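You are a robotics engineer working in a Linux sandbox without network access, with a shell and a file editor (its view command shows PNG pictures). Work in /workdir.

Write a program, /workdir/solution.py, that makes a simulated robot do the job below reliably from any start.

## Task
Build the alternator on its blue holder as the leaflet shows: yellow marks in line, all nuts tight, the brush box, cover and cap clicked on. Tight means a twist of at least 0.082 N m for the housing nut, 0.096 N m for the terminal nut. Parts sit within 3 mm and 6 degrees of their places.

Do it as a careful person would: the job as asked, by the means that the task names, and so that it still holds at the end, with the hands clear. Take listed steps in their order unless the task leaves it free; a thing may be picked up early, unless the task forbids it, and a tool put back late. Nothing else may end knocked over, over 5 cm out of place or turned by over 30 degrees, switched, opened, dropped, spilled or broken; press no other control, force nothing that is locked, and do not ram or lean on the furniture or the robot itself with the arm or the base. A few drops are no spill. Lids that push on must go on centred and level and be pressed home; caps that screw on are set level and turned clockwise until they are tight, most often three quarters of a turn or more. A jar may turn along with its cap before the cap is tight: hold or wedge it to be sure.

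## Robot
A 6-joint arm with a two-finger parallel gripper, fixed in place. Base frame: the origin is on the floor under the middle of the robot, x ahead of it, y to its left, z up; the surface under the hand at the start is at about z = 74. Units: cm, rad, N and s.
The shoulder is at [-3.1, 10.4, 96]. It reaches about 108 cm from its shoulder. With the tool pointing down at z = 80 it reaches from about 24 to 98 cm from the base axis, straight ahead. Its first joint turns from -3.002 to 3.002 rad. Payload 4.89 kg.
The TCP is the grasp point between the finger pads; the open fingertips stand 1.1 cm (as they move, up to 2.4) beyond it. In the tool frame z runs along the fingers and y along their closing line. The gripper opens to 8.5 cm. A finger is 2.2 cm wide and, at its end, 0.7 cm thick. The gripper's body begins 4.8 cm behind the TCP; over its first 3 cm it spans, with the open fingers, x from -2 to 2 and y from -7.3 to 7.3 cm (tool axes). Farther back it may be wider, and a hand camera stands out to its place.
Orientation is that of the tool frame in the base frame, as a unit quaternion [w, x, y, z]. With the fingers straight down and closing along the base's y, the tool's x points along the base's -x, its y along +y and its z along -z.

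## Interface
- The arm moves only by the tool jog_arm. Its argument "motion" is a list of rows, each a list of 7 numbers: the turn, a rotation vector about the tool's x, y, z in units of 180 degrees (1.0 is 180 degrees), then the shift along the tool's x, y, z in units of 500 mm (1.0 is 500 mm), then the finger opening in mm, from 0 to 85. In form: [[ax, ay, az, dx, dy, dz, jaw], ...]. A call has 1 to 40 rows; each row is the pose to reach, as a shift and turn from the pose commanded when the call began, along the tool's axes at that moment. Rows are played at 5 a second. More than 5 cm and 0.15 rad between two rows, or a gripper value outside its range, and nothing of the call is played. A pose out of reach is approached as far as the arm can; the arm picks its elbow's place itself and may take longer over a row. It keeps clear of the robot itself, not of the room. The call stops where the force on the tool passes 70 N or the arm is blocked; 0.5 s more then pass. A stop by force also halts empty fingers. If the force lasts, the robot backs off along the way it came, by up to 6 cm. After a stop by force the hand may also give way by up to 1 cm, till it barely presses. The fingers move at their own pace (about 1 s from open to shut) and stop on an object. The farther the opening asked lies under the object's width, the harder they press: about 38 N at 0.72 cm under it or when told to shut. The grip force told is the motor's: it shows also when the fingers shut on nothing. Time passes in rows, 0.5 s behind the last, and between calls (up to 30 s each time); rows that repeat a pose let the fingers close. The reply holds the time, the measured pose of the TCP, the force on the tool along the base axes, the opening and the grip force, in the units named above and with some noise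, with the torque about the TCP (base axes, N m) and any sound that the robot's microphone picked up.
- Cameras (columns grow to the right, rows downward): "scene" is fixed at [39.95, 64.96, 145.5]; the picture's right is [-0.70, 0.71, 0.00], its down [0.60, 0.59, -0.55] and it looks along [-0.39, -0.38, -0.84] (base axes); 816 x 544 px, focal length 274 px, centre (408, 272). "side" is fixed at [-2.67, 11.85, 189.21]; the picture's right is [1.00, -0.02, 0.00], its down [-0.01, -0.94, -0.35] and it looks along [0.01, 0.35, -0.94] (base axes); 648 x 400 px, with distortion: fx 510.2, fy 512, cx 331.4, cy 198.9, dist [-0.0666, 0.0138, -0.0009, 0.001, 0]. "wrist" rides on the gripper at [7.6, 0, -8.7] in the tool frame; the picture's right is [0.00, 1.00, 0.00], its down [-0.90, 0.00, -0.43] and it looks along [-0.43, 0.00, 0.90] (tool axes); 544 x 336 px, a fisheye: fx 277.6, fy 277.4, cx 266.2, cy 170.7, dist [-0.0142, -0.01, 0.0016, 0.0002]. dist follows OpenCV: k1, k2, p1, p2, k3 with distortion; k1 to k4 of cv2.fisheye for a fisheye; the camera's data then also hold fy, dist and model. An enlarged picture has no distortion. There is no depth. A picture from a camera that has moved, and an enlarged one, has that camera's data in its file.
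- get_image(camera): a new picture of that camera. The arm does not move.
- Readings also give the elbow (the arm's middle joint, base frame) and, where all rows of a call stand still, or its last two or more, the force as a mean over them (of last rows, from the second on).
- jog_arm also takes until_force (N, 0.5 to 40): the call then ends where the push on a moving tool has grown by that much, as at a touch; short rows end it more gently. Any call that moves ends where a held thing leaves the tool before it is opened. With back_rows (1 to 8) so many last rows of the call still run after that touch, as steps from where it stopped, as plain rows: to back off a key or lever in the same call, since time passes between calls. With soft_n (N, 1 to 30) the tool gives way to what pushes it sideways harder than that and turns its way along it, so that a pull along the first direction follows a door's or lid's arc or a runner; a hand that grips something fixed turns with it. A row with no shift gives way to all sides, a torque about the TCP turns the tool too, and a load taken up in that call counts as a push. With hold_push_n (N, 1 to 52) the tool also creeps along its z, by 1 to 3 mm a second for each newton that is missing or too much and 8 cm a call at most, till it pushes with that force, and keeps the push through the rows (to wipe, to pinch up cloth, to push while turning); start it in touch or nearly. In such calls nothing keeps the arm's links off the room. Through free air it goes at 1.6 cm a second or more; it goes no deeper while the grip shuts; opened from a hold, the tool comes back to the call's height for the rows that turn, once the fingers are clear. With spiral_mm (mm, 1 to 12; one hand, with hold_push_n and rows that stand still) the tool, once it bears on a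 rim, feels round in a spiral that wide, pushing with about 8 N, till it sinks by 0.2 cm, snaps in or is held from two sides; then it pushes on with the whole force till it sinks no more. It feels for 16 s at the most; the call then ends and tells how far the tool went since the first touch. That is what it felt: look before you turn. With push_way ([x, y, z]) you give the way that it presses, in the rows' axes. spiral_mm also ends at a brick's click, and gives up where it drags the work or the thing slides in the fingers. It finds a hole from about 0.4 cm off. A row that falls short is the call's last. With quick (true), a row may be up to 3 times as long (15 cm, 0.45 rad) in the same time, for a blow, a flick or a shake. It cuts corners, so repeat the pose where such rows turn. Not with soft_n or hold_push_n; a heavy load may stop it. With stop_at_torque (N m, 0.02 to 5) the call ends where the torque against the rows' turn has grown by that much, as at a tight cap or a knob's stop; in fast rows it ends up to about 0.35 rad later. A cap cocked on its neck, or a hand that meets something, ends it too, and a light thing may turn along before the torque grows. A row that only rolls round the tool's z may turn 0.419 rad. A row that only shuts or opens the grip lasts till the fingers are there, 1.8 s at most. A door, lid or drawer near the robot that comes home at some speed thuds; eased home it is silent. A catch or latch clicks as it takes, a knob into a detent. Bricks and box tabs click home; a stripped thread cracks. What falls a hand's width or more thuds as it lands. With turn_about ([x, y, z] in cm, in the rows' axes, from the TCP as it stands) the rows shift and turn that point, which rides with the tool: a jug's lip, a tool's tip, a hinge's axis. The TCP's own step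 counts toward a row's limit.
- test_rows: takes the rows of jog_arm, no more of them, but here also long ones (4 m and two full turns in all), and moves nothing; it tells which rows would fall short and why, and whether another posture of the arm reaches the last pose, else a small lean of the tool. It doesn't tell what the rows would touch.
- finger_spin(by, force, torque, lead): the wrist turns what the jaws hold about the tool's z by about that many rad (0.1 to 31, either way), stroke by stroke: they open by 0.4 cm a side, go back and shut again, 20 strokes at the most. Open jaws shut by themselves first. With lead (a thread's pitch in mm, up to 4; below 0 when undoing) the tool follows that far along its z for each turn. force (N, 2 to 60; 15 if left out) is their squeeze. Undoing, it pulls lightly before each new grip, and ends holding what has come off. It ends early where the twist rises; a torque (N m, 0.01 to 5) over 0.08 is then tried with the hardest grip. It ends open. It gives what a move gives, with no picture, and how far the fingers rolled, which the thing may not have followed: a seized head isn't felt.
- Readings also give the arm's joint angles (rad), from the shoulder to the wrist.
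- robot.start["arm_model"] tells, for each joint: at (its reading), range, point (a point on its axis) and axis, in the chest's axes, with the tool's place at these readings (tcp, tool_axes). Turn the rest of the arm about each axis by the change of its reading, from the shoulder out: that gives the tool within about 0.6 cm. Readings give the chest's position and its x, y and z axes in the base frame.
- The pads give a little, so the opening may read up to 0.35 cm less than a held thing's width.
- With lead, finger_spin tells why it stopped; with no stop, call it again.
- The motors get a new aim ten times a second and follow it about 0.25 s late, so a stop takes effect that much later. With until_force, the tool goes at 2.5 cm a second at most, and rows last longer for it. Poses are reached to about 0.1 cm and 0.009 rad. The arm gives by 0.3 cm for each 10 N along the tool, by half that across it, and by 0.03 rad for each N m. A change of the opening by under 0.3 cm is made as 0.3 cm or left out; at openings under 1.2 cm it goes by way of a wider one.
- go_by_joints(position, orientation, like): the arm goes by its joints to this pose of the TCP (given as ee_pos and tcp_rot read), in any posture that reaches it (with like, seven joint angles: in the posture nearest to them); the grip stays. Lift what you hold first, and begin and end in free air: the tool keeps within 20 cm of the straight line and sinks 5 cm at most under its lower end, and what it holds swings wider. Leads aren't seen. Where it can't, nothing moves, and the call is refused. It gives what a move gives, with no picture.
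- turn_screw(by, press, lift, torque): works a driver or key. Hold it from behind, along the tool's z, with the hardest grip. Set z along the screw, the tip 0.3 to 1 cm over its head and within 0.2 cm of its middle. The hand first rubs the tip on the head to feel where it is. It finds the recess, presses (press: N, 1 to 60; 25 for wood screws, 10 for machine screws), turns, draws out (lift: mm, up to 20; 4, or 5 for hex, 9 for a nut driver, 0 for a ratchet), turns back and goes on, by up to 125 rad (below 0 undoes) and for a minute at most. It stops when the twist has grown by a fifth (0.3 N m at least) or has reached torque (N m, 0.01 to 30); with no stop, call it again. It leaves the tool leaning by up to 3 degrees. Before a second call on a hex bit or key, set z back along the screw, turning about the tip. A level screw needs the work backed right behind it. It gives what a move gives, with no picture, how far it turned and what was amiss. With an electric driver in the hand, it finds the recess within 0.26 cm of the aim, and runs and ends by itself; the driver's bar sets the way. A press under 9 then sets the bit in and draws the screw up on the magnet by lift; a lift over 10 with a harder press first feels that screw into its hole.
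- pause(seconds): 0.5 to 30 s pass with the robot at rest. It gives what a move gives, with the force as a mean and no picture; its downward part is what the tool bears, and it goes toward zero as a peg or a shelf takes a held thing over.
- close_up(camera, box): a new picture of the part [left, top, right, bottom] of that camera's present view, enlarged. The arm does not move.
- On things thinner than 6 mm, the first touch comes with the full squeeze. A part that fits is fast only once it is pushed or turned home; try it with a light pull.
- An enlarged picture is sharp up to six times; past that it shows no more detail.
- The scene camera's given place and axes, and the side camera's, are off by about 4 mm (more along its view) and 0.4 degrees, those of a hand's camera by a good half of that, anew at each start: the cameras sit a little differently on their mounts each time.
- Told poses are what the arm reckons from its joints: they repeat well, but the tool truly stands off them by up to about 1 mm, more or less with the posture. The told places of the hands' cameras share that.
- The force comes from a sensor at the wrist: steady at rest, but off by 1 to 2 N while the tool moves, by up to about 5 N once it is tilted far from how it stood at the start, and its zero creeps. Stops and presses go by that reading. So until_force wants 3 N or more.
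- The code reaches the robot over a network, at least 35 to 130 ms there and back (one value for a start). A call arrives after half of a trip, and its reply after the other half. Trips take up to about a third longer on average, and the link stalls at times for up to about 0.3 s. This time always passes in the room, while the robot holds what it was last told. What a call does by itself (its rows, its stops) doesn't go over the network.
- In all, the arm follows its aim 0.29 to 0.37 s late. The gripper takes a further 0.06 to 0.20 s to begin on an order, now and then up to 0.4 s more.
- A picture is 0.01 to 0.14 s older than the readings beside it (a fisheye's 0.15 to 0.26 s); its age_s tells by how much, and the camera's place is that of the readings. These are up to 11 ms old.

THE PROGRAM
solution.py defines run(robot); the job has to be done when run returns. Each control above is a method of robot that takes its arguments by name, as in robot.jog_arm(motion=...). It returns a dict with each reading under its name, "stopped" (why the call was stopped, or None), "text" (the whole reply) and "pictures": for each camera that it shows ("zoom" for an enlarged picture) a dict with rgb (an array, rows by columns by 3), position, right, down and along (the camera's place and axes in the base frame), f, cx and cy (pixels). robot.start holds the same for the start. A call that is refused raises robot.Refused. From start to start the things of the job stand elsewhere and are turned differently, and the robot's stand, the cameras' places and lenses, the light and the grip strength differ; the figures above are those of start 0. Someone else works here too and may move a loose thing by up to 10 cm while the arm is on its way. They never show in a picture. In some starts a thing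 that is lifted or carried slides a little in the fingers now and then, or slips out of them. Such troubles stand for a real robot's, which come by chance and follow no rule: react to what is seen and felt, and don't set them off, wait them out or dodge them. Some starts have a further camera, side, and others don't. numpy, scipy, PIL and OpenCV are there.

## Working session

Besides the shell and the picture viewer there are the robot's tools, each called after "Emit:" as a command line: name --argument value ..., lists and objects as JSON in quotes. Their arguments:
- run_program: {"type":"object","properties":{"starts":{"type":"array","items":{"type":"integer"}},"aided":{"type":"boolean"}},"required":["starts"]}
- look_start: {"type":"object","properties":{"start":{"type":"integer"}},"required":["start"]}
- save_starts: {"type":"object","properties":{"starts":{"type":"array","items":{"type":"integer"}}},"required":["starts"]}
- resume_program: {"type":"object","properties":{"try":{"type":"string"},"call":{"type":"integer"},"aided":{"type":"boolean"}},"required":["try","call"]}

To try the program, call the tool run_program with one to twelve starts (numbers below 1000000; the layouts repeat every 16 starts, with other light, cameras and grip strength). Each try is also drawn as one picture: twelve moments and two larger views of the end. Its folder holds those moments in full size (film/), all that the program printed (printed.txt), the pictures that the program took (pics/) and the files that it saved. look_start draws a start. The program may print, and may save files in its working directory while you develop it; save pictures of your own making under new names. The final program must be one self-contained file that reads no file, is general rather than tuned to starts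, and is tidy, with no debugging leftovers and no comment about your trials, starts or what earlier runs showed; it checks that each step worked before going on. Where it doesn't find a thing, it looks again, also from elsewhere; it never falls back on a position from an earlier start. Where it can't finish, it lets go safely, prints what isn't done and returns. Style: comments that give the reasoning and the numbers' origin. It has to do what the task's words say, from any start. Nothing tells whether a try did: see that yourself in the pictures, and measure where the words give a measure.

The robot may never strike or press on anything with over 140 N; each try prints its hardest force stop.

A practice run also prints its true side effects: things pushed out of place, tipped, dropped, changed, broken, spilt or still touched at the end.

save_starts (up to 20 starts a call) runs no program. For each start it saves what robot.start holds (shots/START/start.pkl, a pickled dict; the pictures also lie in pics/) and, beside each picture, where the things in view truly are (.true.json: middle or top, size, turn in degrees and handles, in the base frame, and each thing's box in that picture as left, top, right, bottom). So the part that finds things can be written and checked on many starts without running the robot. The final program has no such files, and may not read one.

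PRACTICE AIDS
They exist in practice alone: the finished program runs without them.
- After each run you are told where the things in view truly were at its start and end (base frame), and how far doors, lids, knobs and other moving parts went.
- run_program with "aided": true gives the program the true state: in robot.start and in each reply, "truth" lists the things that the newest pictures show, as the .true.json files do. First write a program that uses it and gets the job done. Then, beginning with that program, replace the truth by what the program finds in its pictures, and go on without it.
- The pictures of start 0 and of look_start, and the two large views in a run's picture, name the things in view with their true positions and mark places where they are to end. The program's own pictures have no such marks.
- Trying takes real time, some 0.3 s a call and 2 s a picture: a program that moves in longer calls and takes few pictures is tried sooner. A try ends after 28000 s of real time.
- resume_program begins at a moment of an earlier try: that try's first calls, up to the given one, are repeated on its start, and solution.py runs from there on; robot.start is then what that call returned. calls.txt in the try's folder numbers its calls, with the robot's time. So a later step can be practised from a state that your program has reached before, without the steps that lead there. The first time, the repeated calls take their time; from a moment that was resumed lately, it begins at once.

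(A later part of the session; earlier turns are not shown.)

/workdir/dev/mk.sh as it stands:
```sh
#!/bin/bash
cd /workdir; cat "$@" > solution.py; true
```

```bash
cd /workdir; ls; wc -l src/*.py dev/*.py; cat dev/b.sh; ps aux --sort=-%cpu | head -8
```

```text
__pycache__
dev
old
pics
runs
shots
solution.py
src
start0
tmp
    96 src/a_head.py
   315 src/b_shapes.py
   243 src/c_vision.py
   226 src/c_wmap.py
   315 src/d_arm.py
   114 src/e_part.py
   258 src/f_scout.py
   276 src/g_hand.py
   400 src/h_job.py
    78 dev/dbg.py
    34 dev/e1.py
     5 dev/ed.py
    85 dev/fit0.py
    10 dev/jm.py
    10 dev/js.py
    65 dev/meas.py
    22 dev/off.py
     1 dev/r0.py
     7 dev/r1.py
    14 dev/r2.py
     5 dev/r3.py
    21 dev/r4.py
    26 dev/r5.py
    24 dev/r6.py
    48 dev/r7.py
    18 dev/reg.py
    18 dev/sheet.py
    46 dev/survey_tail.py
    13 dev/tr.py
     9 dev/truth.py
    35 dev/x1.py
    66 dev/xlib.py
  2903 total
#!/bin/bash
# dev/b.sh tail.py [state file]
cd /workdir; S=tmp/state.py; if [ -n "$2" ]; then (echo -n "STATE = "; cat $2; echo) > $S; else echo "STATE = None" > $S; fi
dev/mk.sh src/[a-y]_*.py dev/dbg.py $S $1; python3 -m py_compile solution.py 2>&1 | cut -c1-200
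USER       PID %CPU %MEM    VSZ   RSS TTY      STAT START   TIME COMMAND
root         1  0.3  0.3  66144 13968 ?        S<Ll 00:11   2:22 /process_api --firecracker-init --addr 0.0.0.0:2024 --max-ws-buffer-size 32768 --block-local-connections --log-vsock-port 5002 --control-vsock-port 5001 --listen-vsock-port 2024 --tcp-readiness-only --auth-required
root        51  0.2  0.0      0     0 ?        S    00:11   1:22 [kswapd0]
root     17032  0.1  0.0      0     0 ?        I    10:31   0:00 [kdamond.0]
root     16992  0.0  0.0      0     0 ?        I    10:31   0:00 [kworker/1:0-events]
root       353  0.0  0.0      0     0 ?        I<   00:11   0:05 [kworker/1:1H-kblockd]
root        43  0.0  0.0      0     0 ?        SN   00:11   0:04 [khugepaged]
```

```bash
cd /workdir; cat src/a_head.py src/b_shapes.py src/c_vision.py
```

```text
"""Builds the small alternator on its blue holder, in the leaflet's order.

Units are cm, rad and N.  Each part has a frame of its own: the origin lies on its axis at the
height of its foot, and once it is built in, its yellow mark points along -y and the holder's
thick pin stands on +x.  All sizes were measured on enlarged pictures of the parts.
"""
import contextlib
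import functools
import itertools
import math

import cv2
import numpy as np
from scipy.spatial.distance import cdist
from scipy.spatial.transform import Rotation

PI = math.pi
UP = np.array([0.0, 0.0, 1.0])


def wrap(angle):
    return (angle + PI) % (2 * PI) - PI


def turn(vector):
    return Rotation.from_rotvec(vector).as_matrix()


def rotvec(matrix):
    return Rotation.from_matrix(matrix).as_rotvec()


def heading(angle):
    return np.array([math.cos(angle), math.sin(angle), 0.0])


def every(step, first=0.0):
    """Angles all round."""
    return first + np.arange(round(2 * PI / step)) * step


def ramp(value, zero, one):
    return np.clip((value - zero) / (one - zero), 0, 1)


def norm(vector):
    return float(np.linalg.norm(vector))


class Pose:
    """A frame: its origin p and its axes, the columns of R."""

    def __init__(self, p=(0, 0, 0), R=None):
        self.p = np.array(p, float)
        self.R = np.eye(3) if R is None else np.array(R, float)

    @staticmethod
    def level(p, yaw=0.0):
        return Pose(p, turn(yaw * UP))

    def __matmul__(self, other):
        return Pose(self.p + self.R @ other.p, self.R @ other.R)

    def inverse(self):
        return Pose(-self.R.T @ self.p, self.R.T)

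    def out(self, points):
        """Points of this frame, in the outer one."""
        return np.asarray(points, float) @ self.R.T + self.p

    def into(self, points):
        return (np.asarray(points, float) - self.p) @ self.R

    def shifted(self, by):
        return Pose(self.p + by, self.R)

    def raised(self, by):
        return self.shifted(by * UP)

    @property
    def yaw(self):
        return math.atan2(self.R[1, 0] - self.R[0, 1], self.R[0, 0] + self.R[1, 1])

    @property
    def tilt(self):
        return math.acos(min(1.0, max(-1.0, self.R[2, 2])))


class Trouble(Exception):
    """A step did not work out, but may be tried again."""


class GiveUp(Exception):
    """The job cannot go on."""


# ------------------------------------------------------------------------------------------
# Outlines: the edges of each part that show in a picture
# ------------------------------------------------------------------------------------------

class Shape:
    """Edge points with their tangents, and the upright tubes that may hide them."""

    tilt = 0.0
    on_bench = (1.0, 1.0, 0.08, 0, 0, 0.2)      # how far a first guess may be off: it is level, its height known

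    def __init__(self, spacing, period=2 * PI):
        self.spacing = spacing
        self.period = period            # the turn after which it looks the same; 0 if round
        self.points, self.tangents = np.zeros((0, 3)), np.zeros((0, 3))
        self.walls, self.solids, self.bulk = [], [], []

    def _add(self, points, tangents):
        self.points = np.vstack([self.points, points])
        self.tangents = np.vstack([self.tangents, tangents])
        return self

    def ring(self, r, z, at=(0, 0), middle=0.0, span=2 * PI):
        n = max(math.ceil(r * span / self.spacing), math.ceil(2 * span))
        a = middle + span * ((np.arange(n) + 0.5) / n - 0.5)
        return self._add(np.c_[at[0] + r * np.cos(a), at[1] + r * np.sin(a), np.full(n, z)],
                         np.c_[-np.sin(a), np.cos(a), np.zeros(n)])

    def line(self, a, b):
        way = np.subtract(b, a)
        n = math.ceil(norm(way) / self.spacing)
        return self._add(a + np.outer((np.arange(n) + 0.5) / n, way), np.tile(way / norm(way), (n, 1)))

    def lines(self, corners, z, closed=True):
        for a, b in zip(corners, corners[1:] + corners[:closed]):
            self.line((*a, z), (*b, z))
        return self

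    def wall(self, r, low, high, at=(0, 0)):
        """An upright cylinder, of which the two flanks show."""
        heights = np.linspace(low, high, max(3, math.ceil((high - low) / self.spacing / 1.5)))
        self.walls.append((np.array(at, float), r, heights))
        return self

    def solid(self, r, low, high, at=(0, 0), bore=-1.0):
        self.solids.append((np.array(at, float), r, bore, low, high))
        if bore < 3.0:
            return self.column(r, high, at)
        # The fingers fit into so wide a bore: only its wall and its floor are in their way.
        for a in every(0.6 * (r - bore) / r):
            self.column(0.55 * (r - bore), high, (r + bore) / 2 * heading(a))
        return self.column(r, low, at)

    def column(self, r, top, at=(0, 0)):
        """Room that the hand has to keep out of."""
        self.bulk.append((at[0], at[1], r, top))
        return self

    def middle(self):
        return (self.points.min(0) + self.points.max(0)) / 2

    def size(self):
        return float(np.linalg.norm(self.points - self.middle, axis=1).max())

    @property
    def height(self):
        return max(top for *_, top in self.bulk)

    def columns(self, pose):
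        bulk = np.array(self.bulk)
        tops = pose.out(bulk[:, [0, 1, 3]])
        return np.c_[tops[:, :2], bulk[:, 2], tops[:, 2]]

    def underside(self):
        return np.array([[x, y, 0] + r * heading(k * PI / 4) for x, y, r, _ in self.bulk for k in range(8)])

    def seen_from(self, eye):
        """The edge points that the part itself leaves free to an eye in its own frame."""
        points, tangents = [self.points], [self.tangents]
        for at, r, z in self.walls:
            way = eye[:2] - at
            for side in (-1, 1):
                a = math.atan2(way[1], way[0]) + side * math.acos(min(1.0, r / norm(way)))
                points.append(np.c_[np.tile(at + r * heading(a)[:2], (len(z), 1)), z])
                tangents.append(np.tile(UP, (len(z), 1)))
        points, tangents = np.vstack(points), np.vstack(tangents)
        way = (eye - points) / np.linalg.norm(eye - points, axis=1, keepdims=True)
        slope, free = way[:, :2], np.ones(len(points), bool)
        for at, r, bore, low, high in self.solids:
            # The sight line is within the tube's height from `first` to `last` cm along it.
            ends = (np.array([[low], [high]]) - points[:, 2]) / (way[:, 2] + 1e-9)
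            first, last = np.maximum(ends.min(0), 0.06), ends.max(0)
            foot = points[:, :2] - at
            nearest = np.clip(-(foot * slope).sum(1) / ((slope ** 2).sum(1) + 1e-9),
                              first, np.maximum(first, last))
            off = [np.linalg.norm(foot + slope * t[:, None], axis=1) for t in (nearest, first, last)]
            free &= ~((last > first) & (off[0] < r - 0.01) & (np.maximum(off[1], off[2]) > bore + 0.01))
        return points[free], tangents[free]


class Toppled(Shape):
    """A round part that has fallen over, its top towards +x.  This frame is level, under its middle."""

    def __init__(self, upright, tilt):
        super().__init__(upright.spacing)
        self.upright, self.tilt = upright, tilt
        self.skin = np.array([r * heading(a) + z * UP for _, r, _, low, high in upright.solids
                              for z in np.linspace(low, high, 2 + int(high - low)) for a in every(PI / 6)])
        self.rest = self.leaning(tilt)
        self.points = self.rest.out(upright.points)
        for x, y, z in self.rest.out(self.skin):
            self.column(0.4, z, (x, y))

    def leaning(self, tilt):
        """The part's own frame when it touches the bench at that tilt, with its foot where it is now."""
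        R = turn([0, tilt, 0])
        return Pose((-self.upright.height / 2 * math.sin(self.tilt), 0, -(self.skin @ R[2]).min()), R)

    def seen_from(self, eye):
        points, tangents = self.upright.seen_from(self.rest.into(eye))
        return self.rest.out(points), tangents @ self.rest.R.T


STUD_ANGLES = np.radians([45.0, 135.0, -141.9, -38.1])
STUDS = [6.155 * heading(a)[:2] for a in STUD_ANGLES]
TERMINAL = np.array([3.345, -1.355])    # the copper stud; the rectifier's peg mirrors it
PEG = TERMINAL * [-1, 1]
REGULATOR_AT = np.array([0.0, -3.64])


def holder_shape():
    s = Shape(0.35)
    s.ring(4.165, 3.52).ring(2.8, 3.52).ring(4.165, 0.59).ring(2.8, 0.59).solid(4.165, 0, 3.52, bore=2.8)
    s.lines([(9.48, 5.49), (-9.48, 5.49), (-9.48, -5.49), (9.48, -5.49)], 0.57)
    for x, r, tip in ((7.2, 0.47, 0.236), (-6.8, 0.307, 0.153)):
        at = (x, 0)
        s.ring(0.79, 3.93, at).wall(0.79, 0.8, 3.7, at).solid(0.79, 0, 3.93, at)
        s.ring(tip, 6.19, at).wall(r, 4.1, 5.5, at).solid(r, 0, 5.9, at).column(r, 6.2, at)
    for x in np.linspace(-8.7, 8.7, 16):
        for y in np.linspace(-4.7, 4.7, 9):
            if abs(x) > 8 or abs(y) > 4:
                s.column(0.9, 1.0 if abs(x) > 7 and abs(y) > 3 else 0.6, (x, y))    # bolts in the corners
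    return s


def block_shape():
    s = Shape(0.3, PI / 2).lines([(4.22, 4.22), (-4.22, 4.22), (-4.22, -4.22), (4.22, -4.22)], 4.5)
    for at in itertools.product(np.linspace(-3.7, 3.7, 10), repeat=2):
        s.column(0.6, 4.6, at)
    return s


def drive_end_shape():
    s = Shape(0.3)
    s.ring(5.41, 3.39).ring(5.175, 3.39).solid(5.41, 0.3, 3.39, bore=4.7)
    s.ring(2.25, 1.67).ring(1.91, 1.67).ring(0.97, 0.31).solid(2.25, 0, 1.67, bore=1.85)
    for x, hole, end in ((7.2, 0.496, 1.12), (-6.8, 0.33, 0.96)):
        s.ring(hole, 1.59, (x, 0)).ring(end, 1.59, (x, 0), 0 if x > 0 else PI, 2.2)
        s.column(end, 1.6, (x, 0)).column(1.7, 1.6, (0.8 * x, 0))
    for at in STUDS:
        s.wall(0.28, 4.0, 9.4, at).ring(0.19, 9.83, at).solid(0.28, 2, 9.7, at).column(0.8, 3.4, at)
    return s


def slip_ring_end_shape():
    s = Shape(0.22)
    s.ring(1.456, 4.62).ring(0.85, 4.62).solid(1.456, 0, 4.62, bore=0.85).column(5.41, 3.55)
    for a, span in ((0, 0.8), (PI / 2, 1.0), (PI, 0.8), (-PI / 2, 1.25)):
        s.ring(5.39, 3.55, middle=a + (0.06 * math.cos(a)), span=span)
    for a, at in zip(STUD_ANGLES, STUDS):
        s.ring(0.34, 3.55, at).ring(0.745, 3.55, at, a, 2.4).column(0.8, 3.55, at)
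    s.wall(0.284, 3.8, 9.6, TERMINAL).ring(0.21, 10.0, TERMINAL).solid(0.284, 0, 9.85, TERMINAL)
    s.wall(0.244, 3.7, 4.6, PEG)
    for x in (-1.1, 1.1):
        s.wall(0.19, 3.7, 4.4, REGULATOR_AT + [x, 0])
    return s


def rectifier_shape():
    s = Shape(0.2)
    s.ring(2.38, 0.87, middle=PI / 2, span=3.3).ring(4.585, 0.87, middle=PI / 2, span=3.3)
    s.ring(0.84, 1.87, TERMINAL).ring(0.34, 1.87, TERMINAL).solid(0.84, 0, 1.87, TERMINAL)
    s.ring(0.84, 0.76, PEG).ring(0.3, 0.76, PEG).column(0.84, 0.8, PEG)
    for a in np.linspace(-0.1, PI + 0.1, 11):
        s.column(1.2, 1.2, 3.5 * heading(a))
    for k in range(6):
        diode = 3.095 * heading(PI / 2 + (k - 2.5) * 0.544)
        s.ring(0.583, 1.0, diode).ring(0.42, 1.18, diode)
    return s


def regulator_shape():
    s = Shape(0.1, PI)
    s.lines([(1.7, 0.695), (-1.7, 0.695), (-1.7, -0.695), (1.7, -0.695)], 0.895).solid(0.78, 0, 1.7)
    for x in (-1.1, 1.1):
        s.ring(0.238, 0.895, (x, 0)).column(0.9, 0.9, (x, 0))
    for k in range(4):
        for side in (-0.05, 0.05):
            x = (k - 1.5) * 0.298 + side
            s.lines([(x, -0.5), (x, 0.5)], 1.94, closed=False)
    return s


def brush_box_shape():
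    s = Shape(0.1)
    s.ring(1.14, 1.9).ring(1.14, 0.0).wall(1.14, 0.2, 1.6).solid(1.14, 0, 1.9).solid(0.85, 0, 1.6, (0, -1.7))
    s.lines([(0.8, -1.1), (0.8, -2.557), (-0.8, -2.557), (-0.8, -1.1)], 1.63, closed=False)
    for x in (-1, 1):
        s.lines([(x * 0.265, -1.17), (x * 0.531, -1.17), (x * 0.531, -2.35), (x * 0.265, -2.35)], 1.765)
    return s


def cover_shape():
    s = Shape(0.3)
    s.ring(5.196, 3.42).ring(5.196, 0.0).solid(5.196, 0, 3.42)
    s.ring(1.683, 3.42).ring(1.683, 4.4).ring(1.5, 4.63).solid(1.683, 0, 4.4)
    s.spacing = 0.12    # the hole and the mark are all that tell how it is turned
    s.ring(0.76, 3.42, TERMINAL)
    return s.lines([(0.46, -3.9), (-0.46, -3.9), (-0.46, -5.12), (0.46, -5.12)], 3.42)


def nut_shape(flats, height, sides=False):
    s = Shape(0.07, PI / 3)
    corners = [flats / math.sqrt(3) * heading(a)[:2] for a in every(PI / 3, PI / 6)]
    s.lines(corners, height - 0.09)
    for corner in corners if sides else ():
        s.line((*corner, 0.1), (*corner, height - 0.1))
    return s.ring(0.369, height).ring(flats / 2, 0.0).solid(flats / 2, 0, height - 0.09)


def bearing_shape(outer, seal_out, seal_in, bore, height, sides=False):
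    s = Shape(0.15, 0)
    for r in (outer, seal_out, seal_in, bore):
        s.ring(r, height)
    if sides:
        s.spacing = 0.06
        s.ring(outer + 0.02, 0.06).wall(outer + 0.02, 0.15, height - 0.15).solid(outer + 0.02, 0, height - 0.06)
    return s.column(outer, height)


def stator_shape():
    s = Shape(0.35, 0)
    s.ring(4.99, 3.41).ring(4.99, 1.0).ring(3.836, 3.41).ring(3.836, 1.0).wall(4.99, 1.1, 3.3)
    s.ring(4.564, 4.34).ring(3.983, 4.34)
    return s.solid(4.99, 1.0, 3.41, bore=3.836).solid(4.564, 0, 4.34, bore=3.983)


def rotor_shape():
    s = Shape(0.14, 0)
    s.on_bench = (1.0, 1.0, 0.4, 0, 0, 0)       # in the wooden block's hole it stands 0.3 cm higher
    s.ring(0.36, 13.79).wall(0.591, 9.7, 13.3).solid(0.591, 8.7, 13.5)
    s.ring(0.881, 9.51).ring(0.881, 8.7).solid(0.881, 8.7, 9.51)
    s.ring(0.6, 0.0).wall(0.745, 0.3, 4.2).solid(0.7, 0.1, 4.5)
    s.spacing = 0.25
    for z in (12.02, 12.29, 12.73, 13.03, 13.48):       # the slip rings
        s.ring(0.6, z)
    s.spacing = 0.4
    return s.ring(3.7, 7.8).wall(3.74, 5.2, 7.4).solid(3.68, 5.45, 7.8).solid(2.8, 4.5, 8.68).column(3.8, 8.7)


def cap_shape():
    s = Shape(0.08, 0).ring(0.447, 1.524).ring(0.745, 1.22).ring(0.745, 0.06).wall(0.745, 0.1, 1.1)
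    return s.solid(0.745, 0, 1.22).solid(0.55, 0, 1.42)


def bush_shape():
    s = Shape(0.1, 0).ring(1.042, 2.325).ring(0.338, 2.325).ring(1.042, 1.61).ring(0.674, 0.05)
    return s.wall(0.674, 0.1, 1.4).solid(1.042, 1.61, 2.325).solid(0.674, 0, 1.61)


def sleeve_shape():
    return Shape(0.12, 0).ring(1.642, 0.85).ring(0.979, 0.85).ring(1.642, 0.02).solid(1.642, 0, 0.85)


LARGE_BEARING, SMALL_BEARING = (1.724, 1.479, 1.0, 0.754, 1.06), (1.376, 1.19, 0.821, 0.633, 0.76)

SHAPES = {
    "holder": holder_shape(),
    "block": block_shape(),
    "drive end housing": drive_end_shape(),
    "large bearing": bearing_shape(*LARGE_BEARING),
    "stator": stator_shape(),
    "rotor": rotor_shape(),
    "small bearing": bearing_shape(*SMALL_BEARING),
    "sleeve": sleeve_shape(),
    "slip ring housing": slip_ring_end_shape(),
    "housing nut": nut_shape(1.19, 1.11),
    "rectifier": rectifier_shape(),
    "regulator": regulator_shape(),
    "brush box": brush_box_shape(),
    "cover": cover_shape(),
    "bush": bush_shape(),
    "terminal nut": nut_shape(1.41, 0.9),
    "cap": cap_shape(),
}

# How the tall and the round parts come to rest when they fall over: on two rims, or on a side.
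TOPPLED = {
    "rotor": [Toppled(SHAPES["rotor"], tilt) for tilt in (1.07, PI / 2, 2.07)],
    "housing nut": [Toppled(nut_shape(1.19, 1.11, sides=True), PI / 2)],
    "bush": [Toppled(SHAPES["bush"], 1.35)],
    "terminal nut": [Toppled(nut_shape(1.41, 0.9, sides=True), PI / 2)],
    "cap": [Toppled(SHAPES["cap"], PI / 2)],
}

# On a slant a bearing's face is foreshortened, and its side tells more.
SLANTED = {**SHAPES, "large bearing": bearing_shape(*LARGE_BEARING, sides=True),
           "small bearing": bearing_shape(*SMALL_BEARING, sides=True)}


def postures(name, shapes=SHAPES):
    return [shapes[name], *TOPPLED.get(name, ())]


# ------------------------------------------------------------------------------------------
# Vision: outlines are searched for in a picture, then fitted to its edges
# ------------------------------------------------------------------------------------------

def tip_reach(opening):
    """How far the fingertips stand beyond the TCP.  They swing on links 5.7 cm long."""
    return math.sqrt(5.7 ** 2 - (opening / 2 - 0.55) ** 2) - 3.25


def camera_pose(picture):
    axes = np.array([picture[k] for k in ("right", "down", "along")], float).T
    return Pose(picture["position"], turn(rotvec(axes)))


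class View:
    """A picture without distortion, and where the hand was when it was taken."""

    def __init__(self, picture, tool=None, opening=0.0, fix=None):
        self.rgb = np.asarray(picture["rgb"])
        self.f, self.centre = picture["f"], np.array([picture["cx"], picture["cy"]])
        self.told = self.camera = camera_pose(picture)
        self.tool, self.opening = tool, opening
        if fix:
            self.correct(fix)
        # The root evens out the contrast of dark and bright parts.
        self.image = cv2.GaussianBlur(np.sqrt(self.rgb.astype(np.float32) / 255), (0, 0), 1.0)

    def correct(self, fix):
        """`fix` shifts and turns the camera from its told place, along the tool's axes."""
        mount = Pose(self.told.p, self.tool.R)
        self.camera = mount @ fix @ mount.inverse() @ self.told

    def project(self, points):
        q = self.camera.into(points)
        return q[..., :2] / np.maximum(q[..., 2:], 1e-3) * self.f + self.centre

    def scale(self, point):
        """Pixels to a cm at that point."""
        return self.f / max(self.camera.into(point)[2], 1.0)

    def on_plane(self, pixel, z):
        ray = np.append((np.asarray(pixel, float) - self.centre) / self.f, 1.0) @ self.camera.R.T
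        return self.camera.p + ray * (z - self.camera.p[2]) / ray[2]

    def shows(self, points, margin=4):
        """Whether points lie in the picture and not behind a finger (2.2 cm wide)."""
        pixels = self.project(points)
        free = ((pixels > margin) & (pixels < np.array(self.rgb.shape[1::-1]) - 1 - margin)).all(-1)
        if self.tool:
            q, eye = self.tool.into(points), self.tool.into(self.camera.p)
            # The sight line crosses the fingers' near and far faces; does it meet one between?
            shares = [(x - q[..., 0]) / np.maximum(eye[0] - q[..., 0], 1e-3) for x in (-1.15, 1.15)]
            tip = tip_reach(self.opening) + 0.05
            below = (q[..., 2] - tip) / np.maximum(q[..., 2] - eye[2], 1e-3)
            first, last = np.maximum(np.maximum(shares[0], below), 0), shares[1]
            ends = [q + share[..., None] * (eye - q) for share in (first, last)]
            aside = [np.abs(end[..., 1]) - self.opening / 2 for end in ends]
            free &= ~((last > first) & (aside[0] > -0.08) & (aside[1] < 0.9 + 0.5 * (tip - ends[1][..., 2])))
        return free

    def sample(self, image, points):
        pixels = self.project(points).astype(np.float32)
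        return cv2.remap(image, pixels[..., 0], pixels[..., 1], cv2.INTER_LINEAR,
                         borderMode=cv2.BORDER_REPLICATE)

    def edges(self, points, tangents, window):
        """For each point the nearest strong edge across its tangent: normal, offset, strength."""
        pixels = self.project(points)
        along = self.project(points + 0.01 * tangents) - pixels
        along /= np.linalg.norm(along, axis=1, keepdims=True) + 1e-12
        normals = np.c_[-along[:, 1], along[:, 0]]
        steps = np.arange(-window - 2, window + 3)
        profile = 0
        for aside in (-1.5, 0.0, 1.5):
            at = (pixels + aside * along)[:, None] + normals[:, None] * steps[None, :, None]
            at = at.astype(np.float32)
            profile = profile + cv2.remap(self.image, at[..., 0], at[..., 1], cv2.INTER_LINEAR,
                                          borderMode=cv2.BORDER_REPLICATE) / 3
        slope = np.linalg.norm(profile[:, 2:] - profile[:, :-2], axis=2) / 2
        before, here, after = slope[:, :-2], slope[:, 1:-1], slope[:, 2:]
        peaks = here * (here >= before) * (here >= after)
        best = np.argmax(np.sqrt(peaks) * np.exp(-0.5 * (steps[2:-2] / (0.8 * window)) ** 2), axis=1)
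        a, b, c, strength = (v[np.arange(len(best)), best] for v in (before, here, after, peaks))
        offset = steps[2:-2][best] + np.clip(0.5 * (a - c) / np.minimum(a - 2 * b + c, -1e-9), -0.5, 0.5)
        # The wood's grain stays under 0.005 a pixel; the parts' edges have 0.02 and more.
        return normals, offset, np.clip((strength - 0.004) / 0.012, 0, 1)


def visible_edges(shape, pose, view):
    points, tangents = shape.seen_from(pose.into(view.camera.p))
    points, tangents = pose.out(points), tangents @ pose.R.T
    free = view.shows(points)
    return points[free], tangents[free], len(free)


def support(shape, pose, view):
    """The share of the outline in view that lies on an edge of the picture, within 0.3 mm."""
    points, tangents, count = visible_edges(shape, pose, view)
    if len(points) < 0.25 * count:
        return 0.0
    near = max(1.3, 0.03 * view.scale(points.mean(0)))
    _, offset, strength = view.edges(points, tangents, math.ceil(near) + 2)
    share = float(np.mean(strength * (np.abs(offset) < near)))
    if shape in TOPPLED["rotor"]:
        # By their edges its two ends are much alike, but only one has rings redder than the shaft.
        own = pose @ shape.rest
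        x, y, _ = own.into(view.camera.p)
        spots = own.out([[0.6 * heading(math.atan2(y, x) + a) + z * UP for z in (10.8, 12.5, 13.25)]
                         for a in (-0.7, -0.35, 0.0, 0.35, 0.7)])
        red, _, blue = np.log(view.sample(view.rgb, spots) + 6.0).T
        shaft, *rings = np.sort(red - blue)[:, -2]      # beside the white gleam that runs along them
        share *= 0.5 + 0.5 * ramp(max(rings) - shaft, 0.35, 0.6)
    return share


def fit(shape, start, views, slack, windows=(0.2, 0.12, 0.07, 0.05, 0.04), axes=np.eye(3), fix=None):
    """Moves the outline onto the edges of the views, by robust least squares.

    `slack` tells how far the pose may be off: three shifts and three turns along `axes`.  With
    `fix`, the camera's place on the hand is fitted too, and returned with the pose."""
    pivot = shape.points.mean(0)
    slack = np.r_[slack, [0.3] * 3 + [0.006] * 3] if fix else np.array(slack, float)
    slack = np.maximum(slack, 1e-6)
    total, pose = np.zeros(len(slack)), start
    for window in windows:
        rows, misses, weights, scales = [], [], [], []
        for view in views:
            points, tangents, _ = visible_edges(shape, pose, view)
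            if len(points) < 5:
                continue
            reach = max(3, round(window * view.scale(points.mean(0))))
            normals, offset, strength = view.edges(points, tangents, reach)
            q = view.camera.into(points)
            grad = view.f / q[:, 2:] * np.c_[normals, -(normals * q[:, :2]).sum(1) / q[:, 2]]
            push = grad @ view.camera.R.T
            row = [push @ axes, np.cross(points - pose.out(pivot), push) @ axes]
            if fix:
                row += [-push @ view.tool.R, -np.cross(points - view.camera.p, push) @ view.tool.R]
            rows.append(np.hstack(row))
            misses.append(offset)
            weights.append(strength)
            scales.append(np.full(len(offset), max(0.8, reach / 4)))
        if not rows:
            break
        rows, misses = np.vstack(rows), np.concatenate(misses)
        weights, scales = np.concatenate(weights), np.concatenate(scales)
        step = np.zeros(len(slack))
        for _ in range(6):
            # Neighbouring points err together, so each counts as if it were good to 3 pixels.
            w = weights / (1 + ((misses - rows @ step) / scales) ** 2) / 3.0 ** 2
            step = np.linalg.solve(rows.T @ (rows * w[:, None]) + np.diag(slack ** -2),
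                                   rows.T @ (w * misses) - total / slack ** 2)
        total += step
        R = turn(axes @ step[3:6]) @ pose.R
        pose = Pose(pose.out(pivot) + axes @ step[:3] - R @ pivot, R)
        if fix:
            fix = fix @ Pose(step[6:9], turn(step[9:]))
            for view in views:
                view.correct(fix)
    return (pose, fix) if fix else pose


def edge_field(view, centre, z, cell, half):
    """The edges of the picture, seen from above in the plane z, as doubled angles."""
    grid = np.arange(-half, half + 1) * cell
    points = np.dstack([*np.meshgrid(centre[0] + grid, centre[1] + grid), np.full((len(grid),) * 2, z)])
    blur = 0.5 * cell * view.scale([centre[0], centre[1], z])
    image = view.sample(cv2.GaussianBlur(view.image, (0, 0), blur) if blur > 1 else view.image, points)
    gx, gy = (cv2.Sobel(image, cv2.CV_32F, *d, scale=1 / 8) for d in ((1, 0), (0, 1)))
    field = np.dstack([(gx * gx - gy * gy).sum(2), 2 * (gx * gy).sum(2)])
    # Every clear edge counts alike, so that a glint does not outweigh a whole outline.
    field *= (view.shows(points, 1) / ((gx * gx + gy * gy).sum(2) + 0.02 ** 2))[..., None]
    return cv2.GaussianBlur(field.astype(np.float32), (0, 0), 0.6)


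def search(shape, view, centre, radius, count=3, leans=(np.eye(3),), yaws=None):
    """The likeliest poses of a shape within `radius` of `centre`: upright, or with those leans."""
    size = np.linalg.norm(shape.points[:, :2], axis=1).max()
    cell = max(0.04 + 0.018 * size, 1.0 / view.scale(centre))
    reach = math.ceil(radius / cell)
    pad = math.ceil((size + 1.2) / cell)
    low, span = yaws or (0.0, shape.period)
    turns = math.ceil(span * size / (2 * cell)) if span else 1
    poses = [Pose(centre, lean @ turn((low + k * span / turns) * UP)) for lean in leans for k in range(turns)]
    base = centre[2] + np.median(shape.points[:, 2])
    fields, width, eye = {}, 2 * reach + 1, view.camera.p
    scores = np.zeros((len(poses), width, width), np.float32)
    for k, pose in enumerate(poses):
        points, tangents = shape.seen_from(pose.into(eye))
        ends = [pose.out(points), pose.out(points + 0.01 * tangents)]
        # Each point is looked up in the plane nearest to its height, as the camera sees it there.
        layers = base + 1.5 * np.round((ends[0][:, 2] - base) / 1.5)
        ends = [eye + (p - eye) * ((layers - eye[2]) / (p[:, 2] - eye[2]))[:, None] for p in ends]
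        angles = 2 * np.arctan2(*(ends[1] - ends[0])[:, 1::-1].T)
        cells = np.clip(np.round((ends[0] - centre)[:, :2] / cell).astype(int), -pad, pad) + pad
        score = np.zeros((width, width, 2), np.float32)
        for z, (i, j), way in zip(layers, cells, -np.c_[np.cos(angles), np.sin(angles)].astype(np.float32)):
            if z not in fields:
                fields[z] = edge_field(view, centre, z, cell, reach + pad)
            score += fields[z][j:j + width, i:i + width] * way
        scores[k] = score.sum(2) / len(points)
    found = []
    for _ in range(count):
        k, j, i = np.unravel_index(np.argmax(scores), scores.shape)
        found.append(poses[k].shifted(np.array([i - reach, j - reach, 0]) * cell))
        scores[np.arange(k - 3, k + 4) % len(poses), max(j - 3, 0):j + 4, max(i - 3, 0):i + 4] = -1
    return found


def mean_support(shape, pose, views):
    return float(np.mean([support(shape, pose, view) for view in views]))


def best_of(shape, poses, views):
    """The pose that fits the views best, after its support."""
    return max(((mean_support(shape, pose, views), pose) for pose in poses), key=lambda pair: pair[0])


def find(shape, views, centre, radius):
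    """The best fitting level pose near `centre`, with its support."""
    poses = [fit(shape, pose, views, shape.on_bench, (0.3, 0.2, 0.12, 0.07, 0.05, 0.04)[not shape.tilt:])
             for view in views for pose in search(shape, view, centre, radius)]
    return best_of(shape, poses, views)


def find_anyhow(shape, views, last, radius, heights):
    """Poses at any tilt, near the one that a part had before it fell, with its foot between those heights."""
    size = np.linalg.norm(shape.points[:, :2], axis=1).max()
    # Small round parts may stand at any slant; the others lie nearly level, or toppled.
    unit, rays = min(0.27, 1.2 / shape.size), (1, 6, 10, 14, 18, 20)[:6 if size < 2 and not shape.period else 3]
    slants = [[turn(k * unit * heading(a)) for a in every(2 * PI / n)] for k, n in enumerate(rays)]
    yaws = (last.yaw - 0.6, 1.2) if size > 4 and shape.period and not shape.tilt else None      # big parts hardly spin
    step, slack, poses = np.clip(3.0 / size, 0.9, 2.4), (0.5, 0.5, 0.5, 0.15, 0.15, 0.2), []
    for z, view, leans in itertools.product(np.arange(heights[0], heights[1] + step, step), views, slants):
        for pose in search(shape, view, np.r_[last.p[:2], z], radius, 2, leans, yaws):
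            # One view tells the sight line on which it lies; all of them, how far along that line.
            pose = fit(shape, pose, [view], (0.3, 0.3, 0.1, 0.1, 0.1, 0.1), (0.25, 0.15, 0.08))
            sight = pose.out(shape.middle) - view.camera.p
            poses.append(best_of(shape, [pose.shifted(sight * dz / sight[2])
                                         for dz in np.arange(-0.6 * step, 0.6 * step, 0.12)], views))
    poses = [fit(shape, pose, views, slack) for _, pose in sorted(poses, key=lambda pair: -pair[0])[:10]]
    return sorted(((mean_support(shape, pose, views), pose) for pose in poses), key=lambda pair: -pair[0])
```

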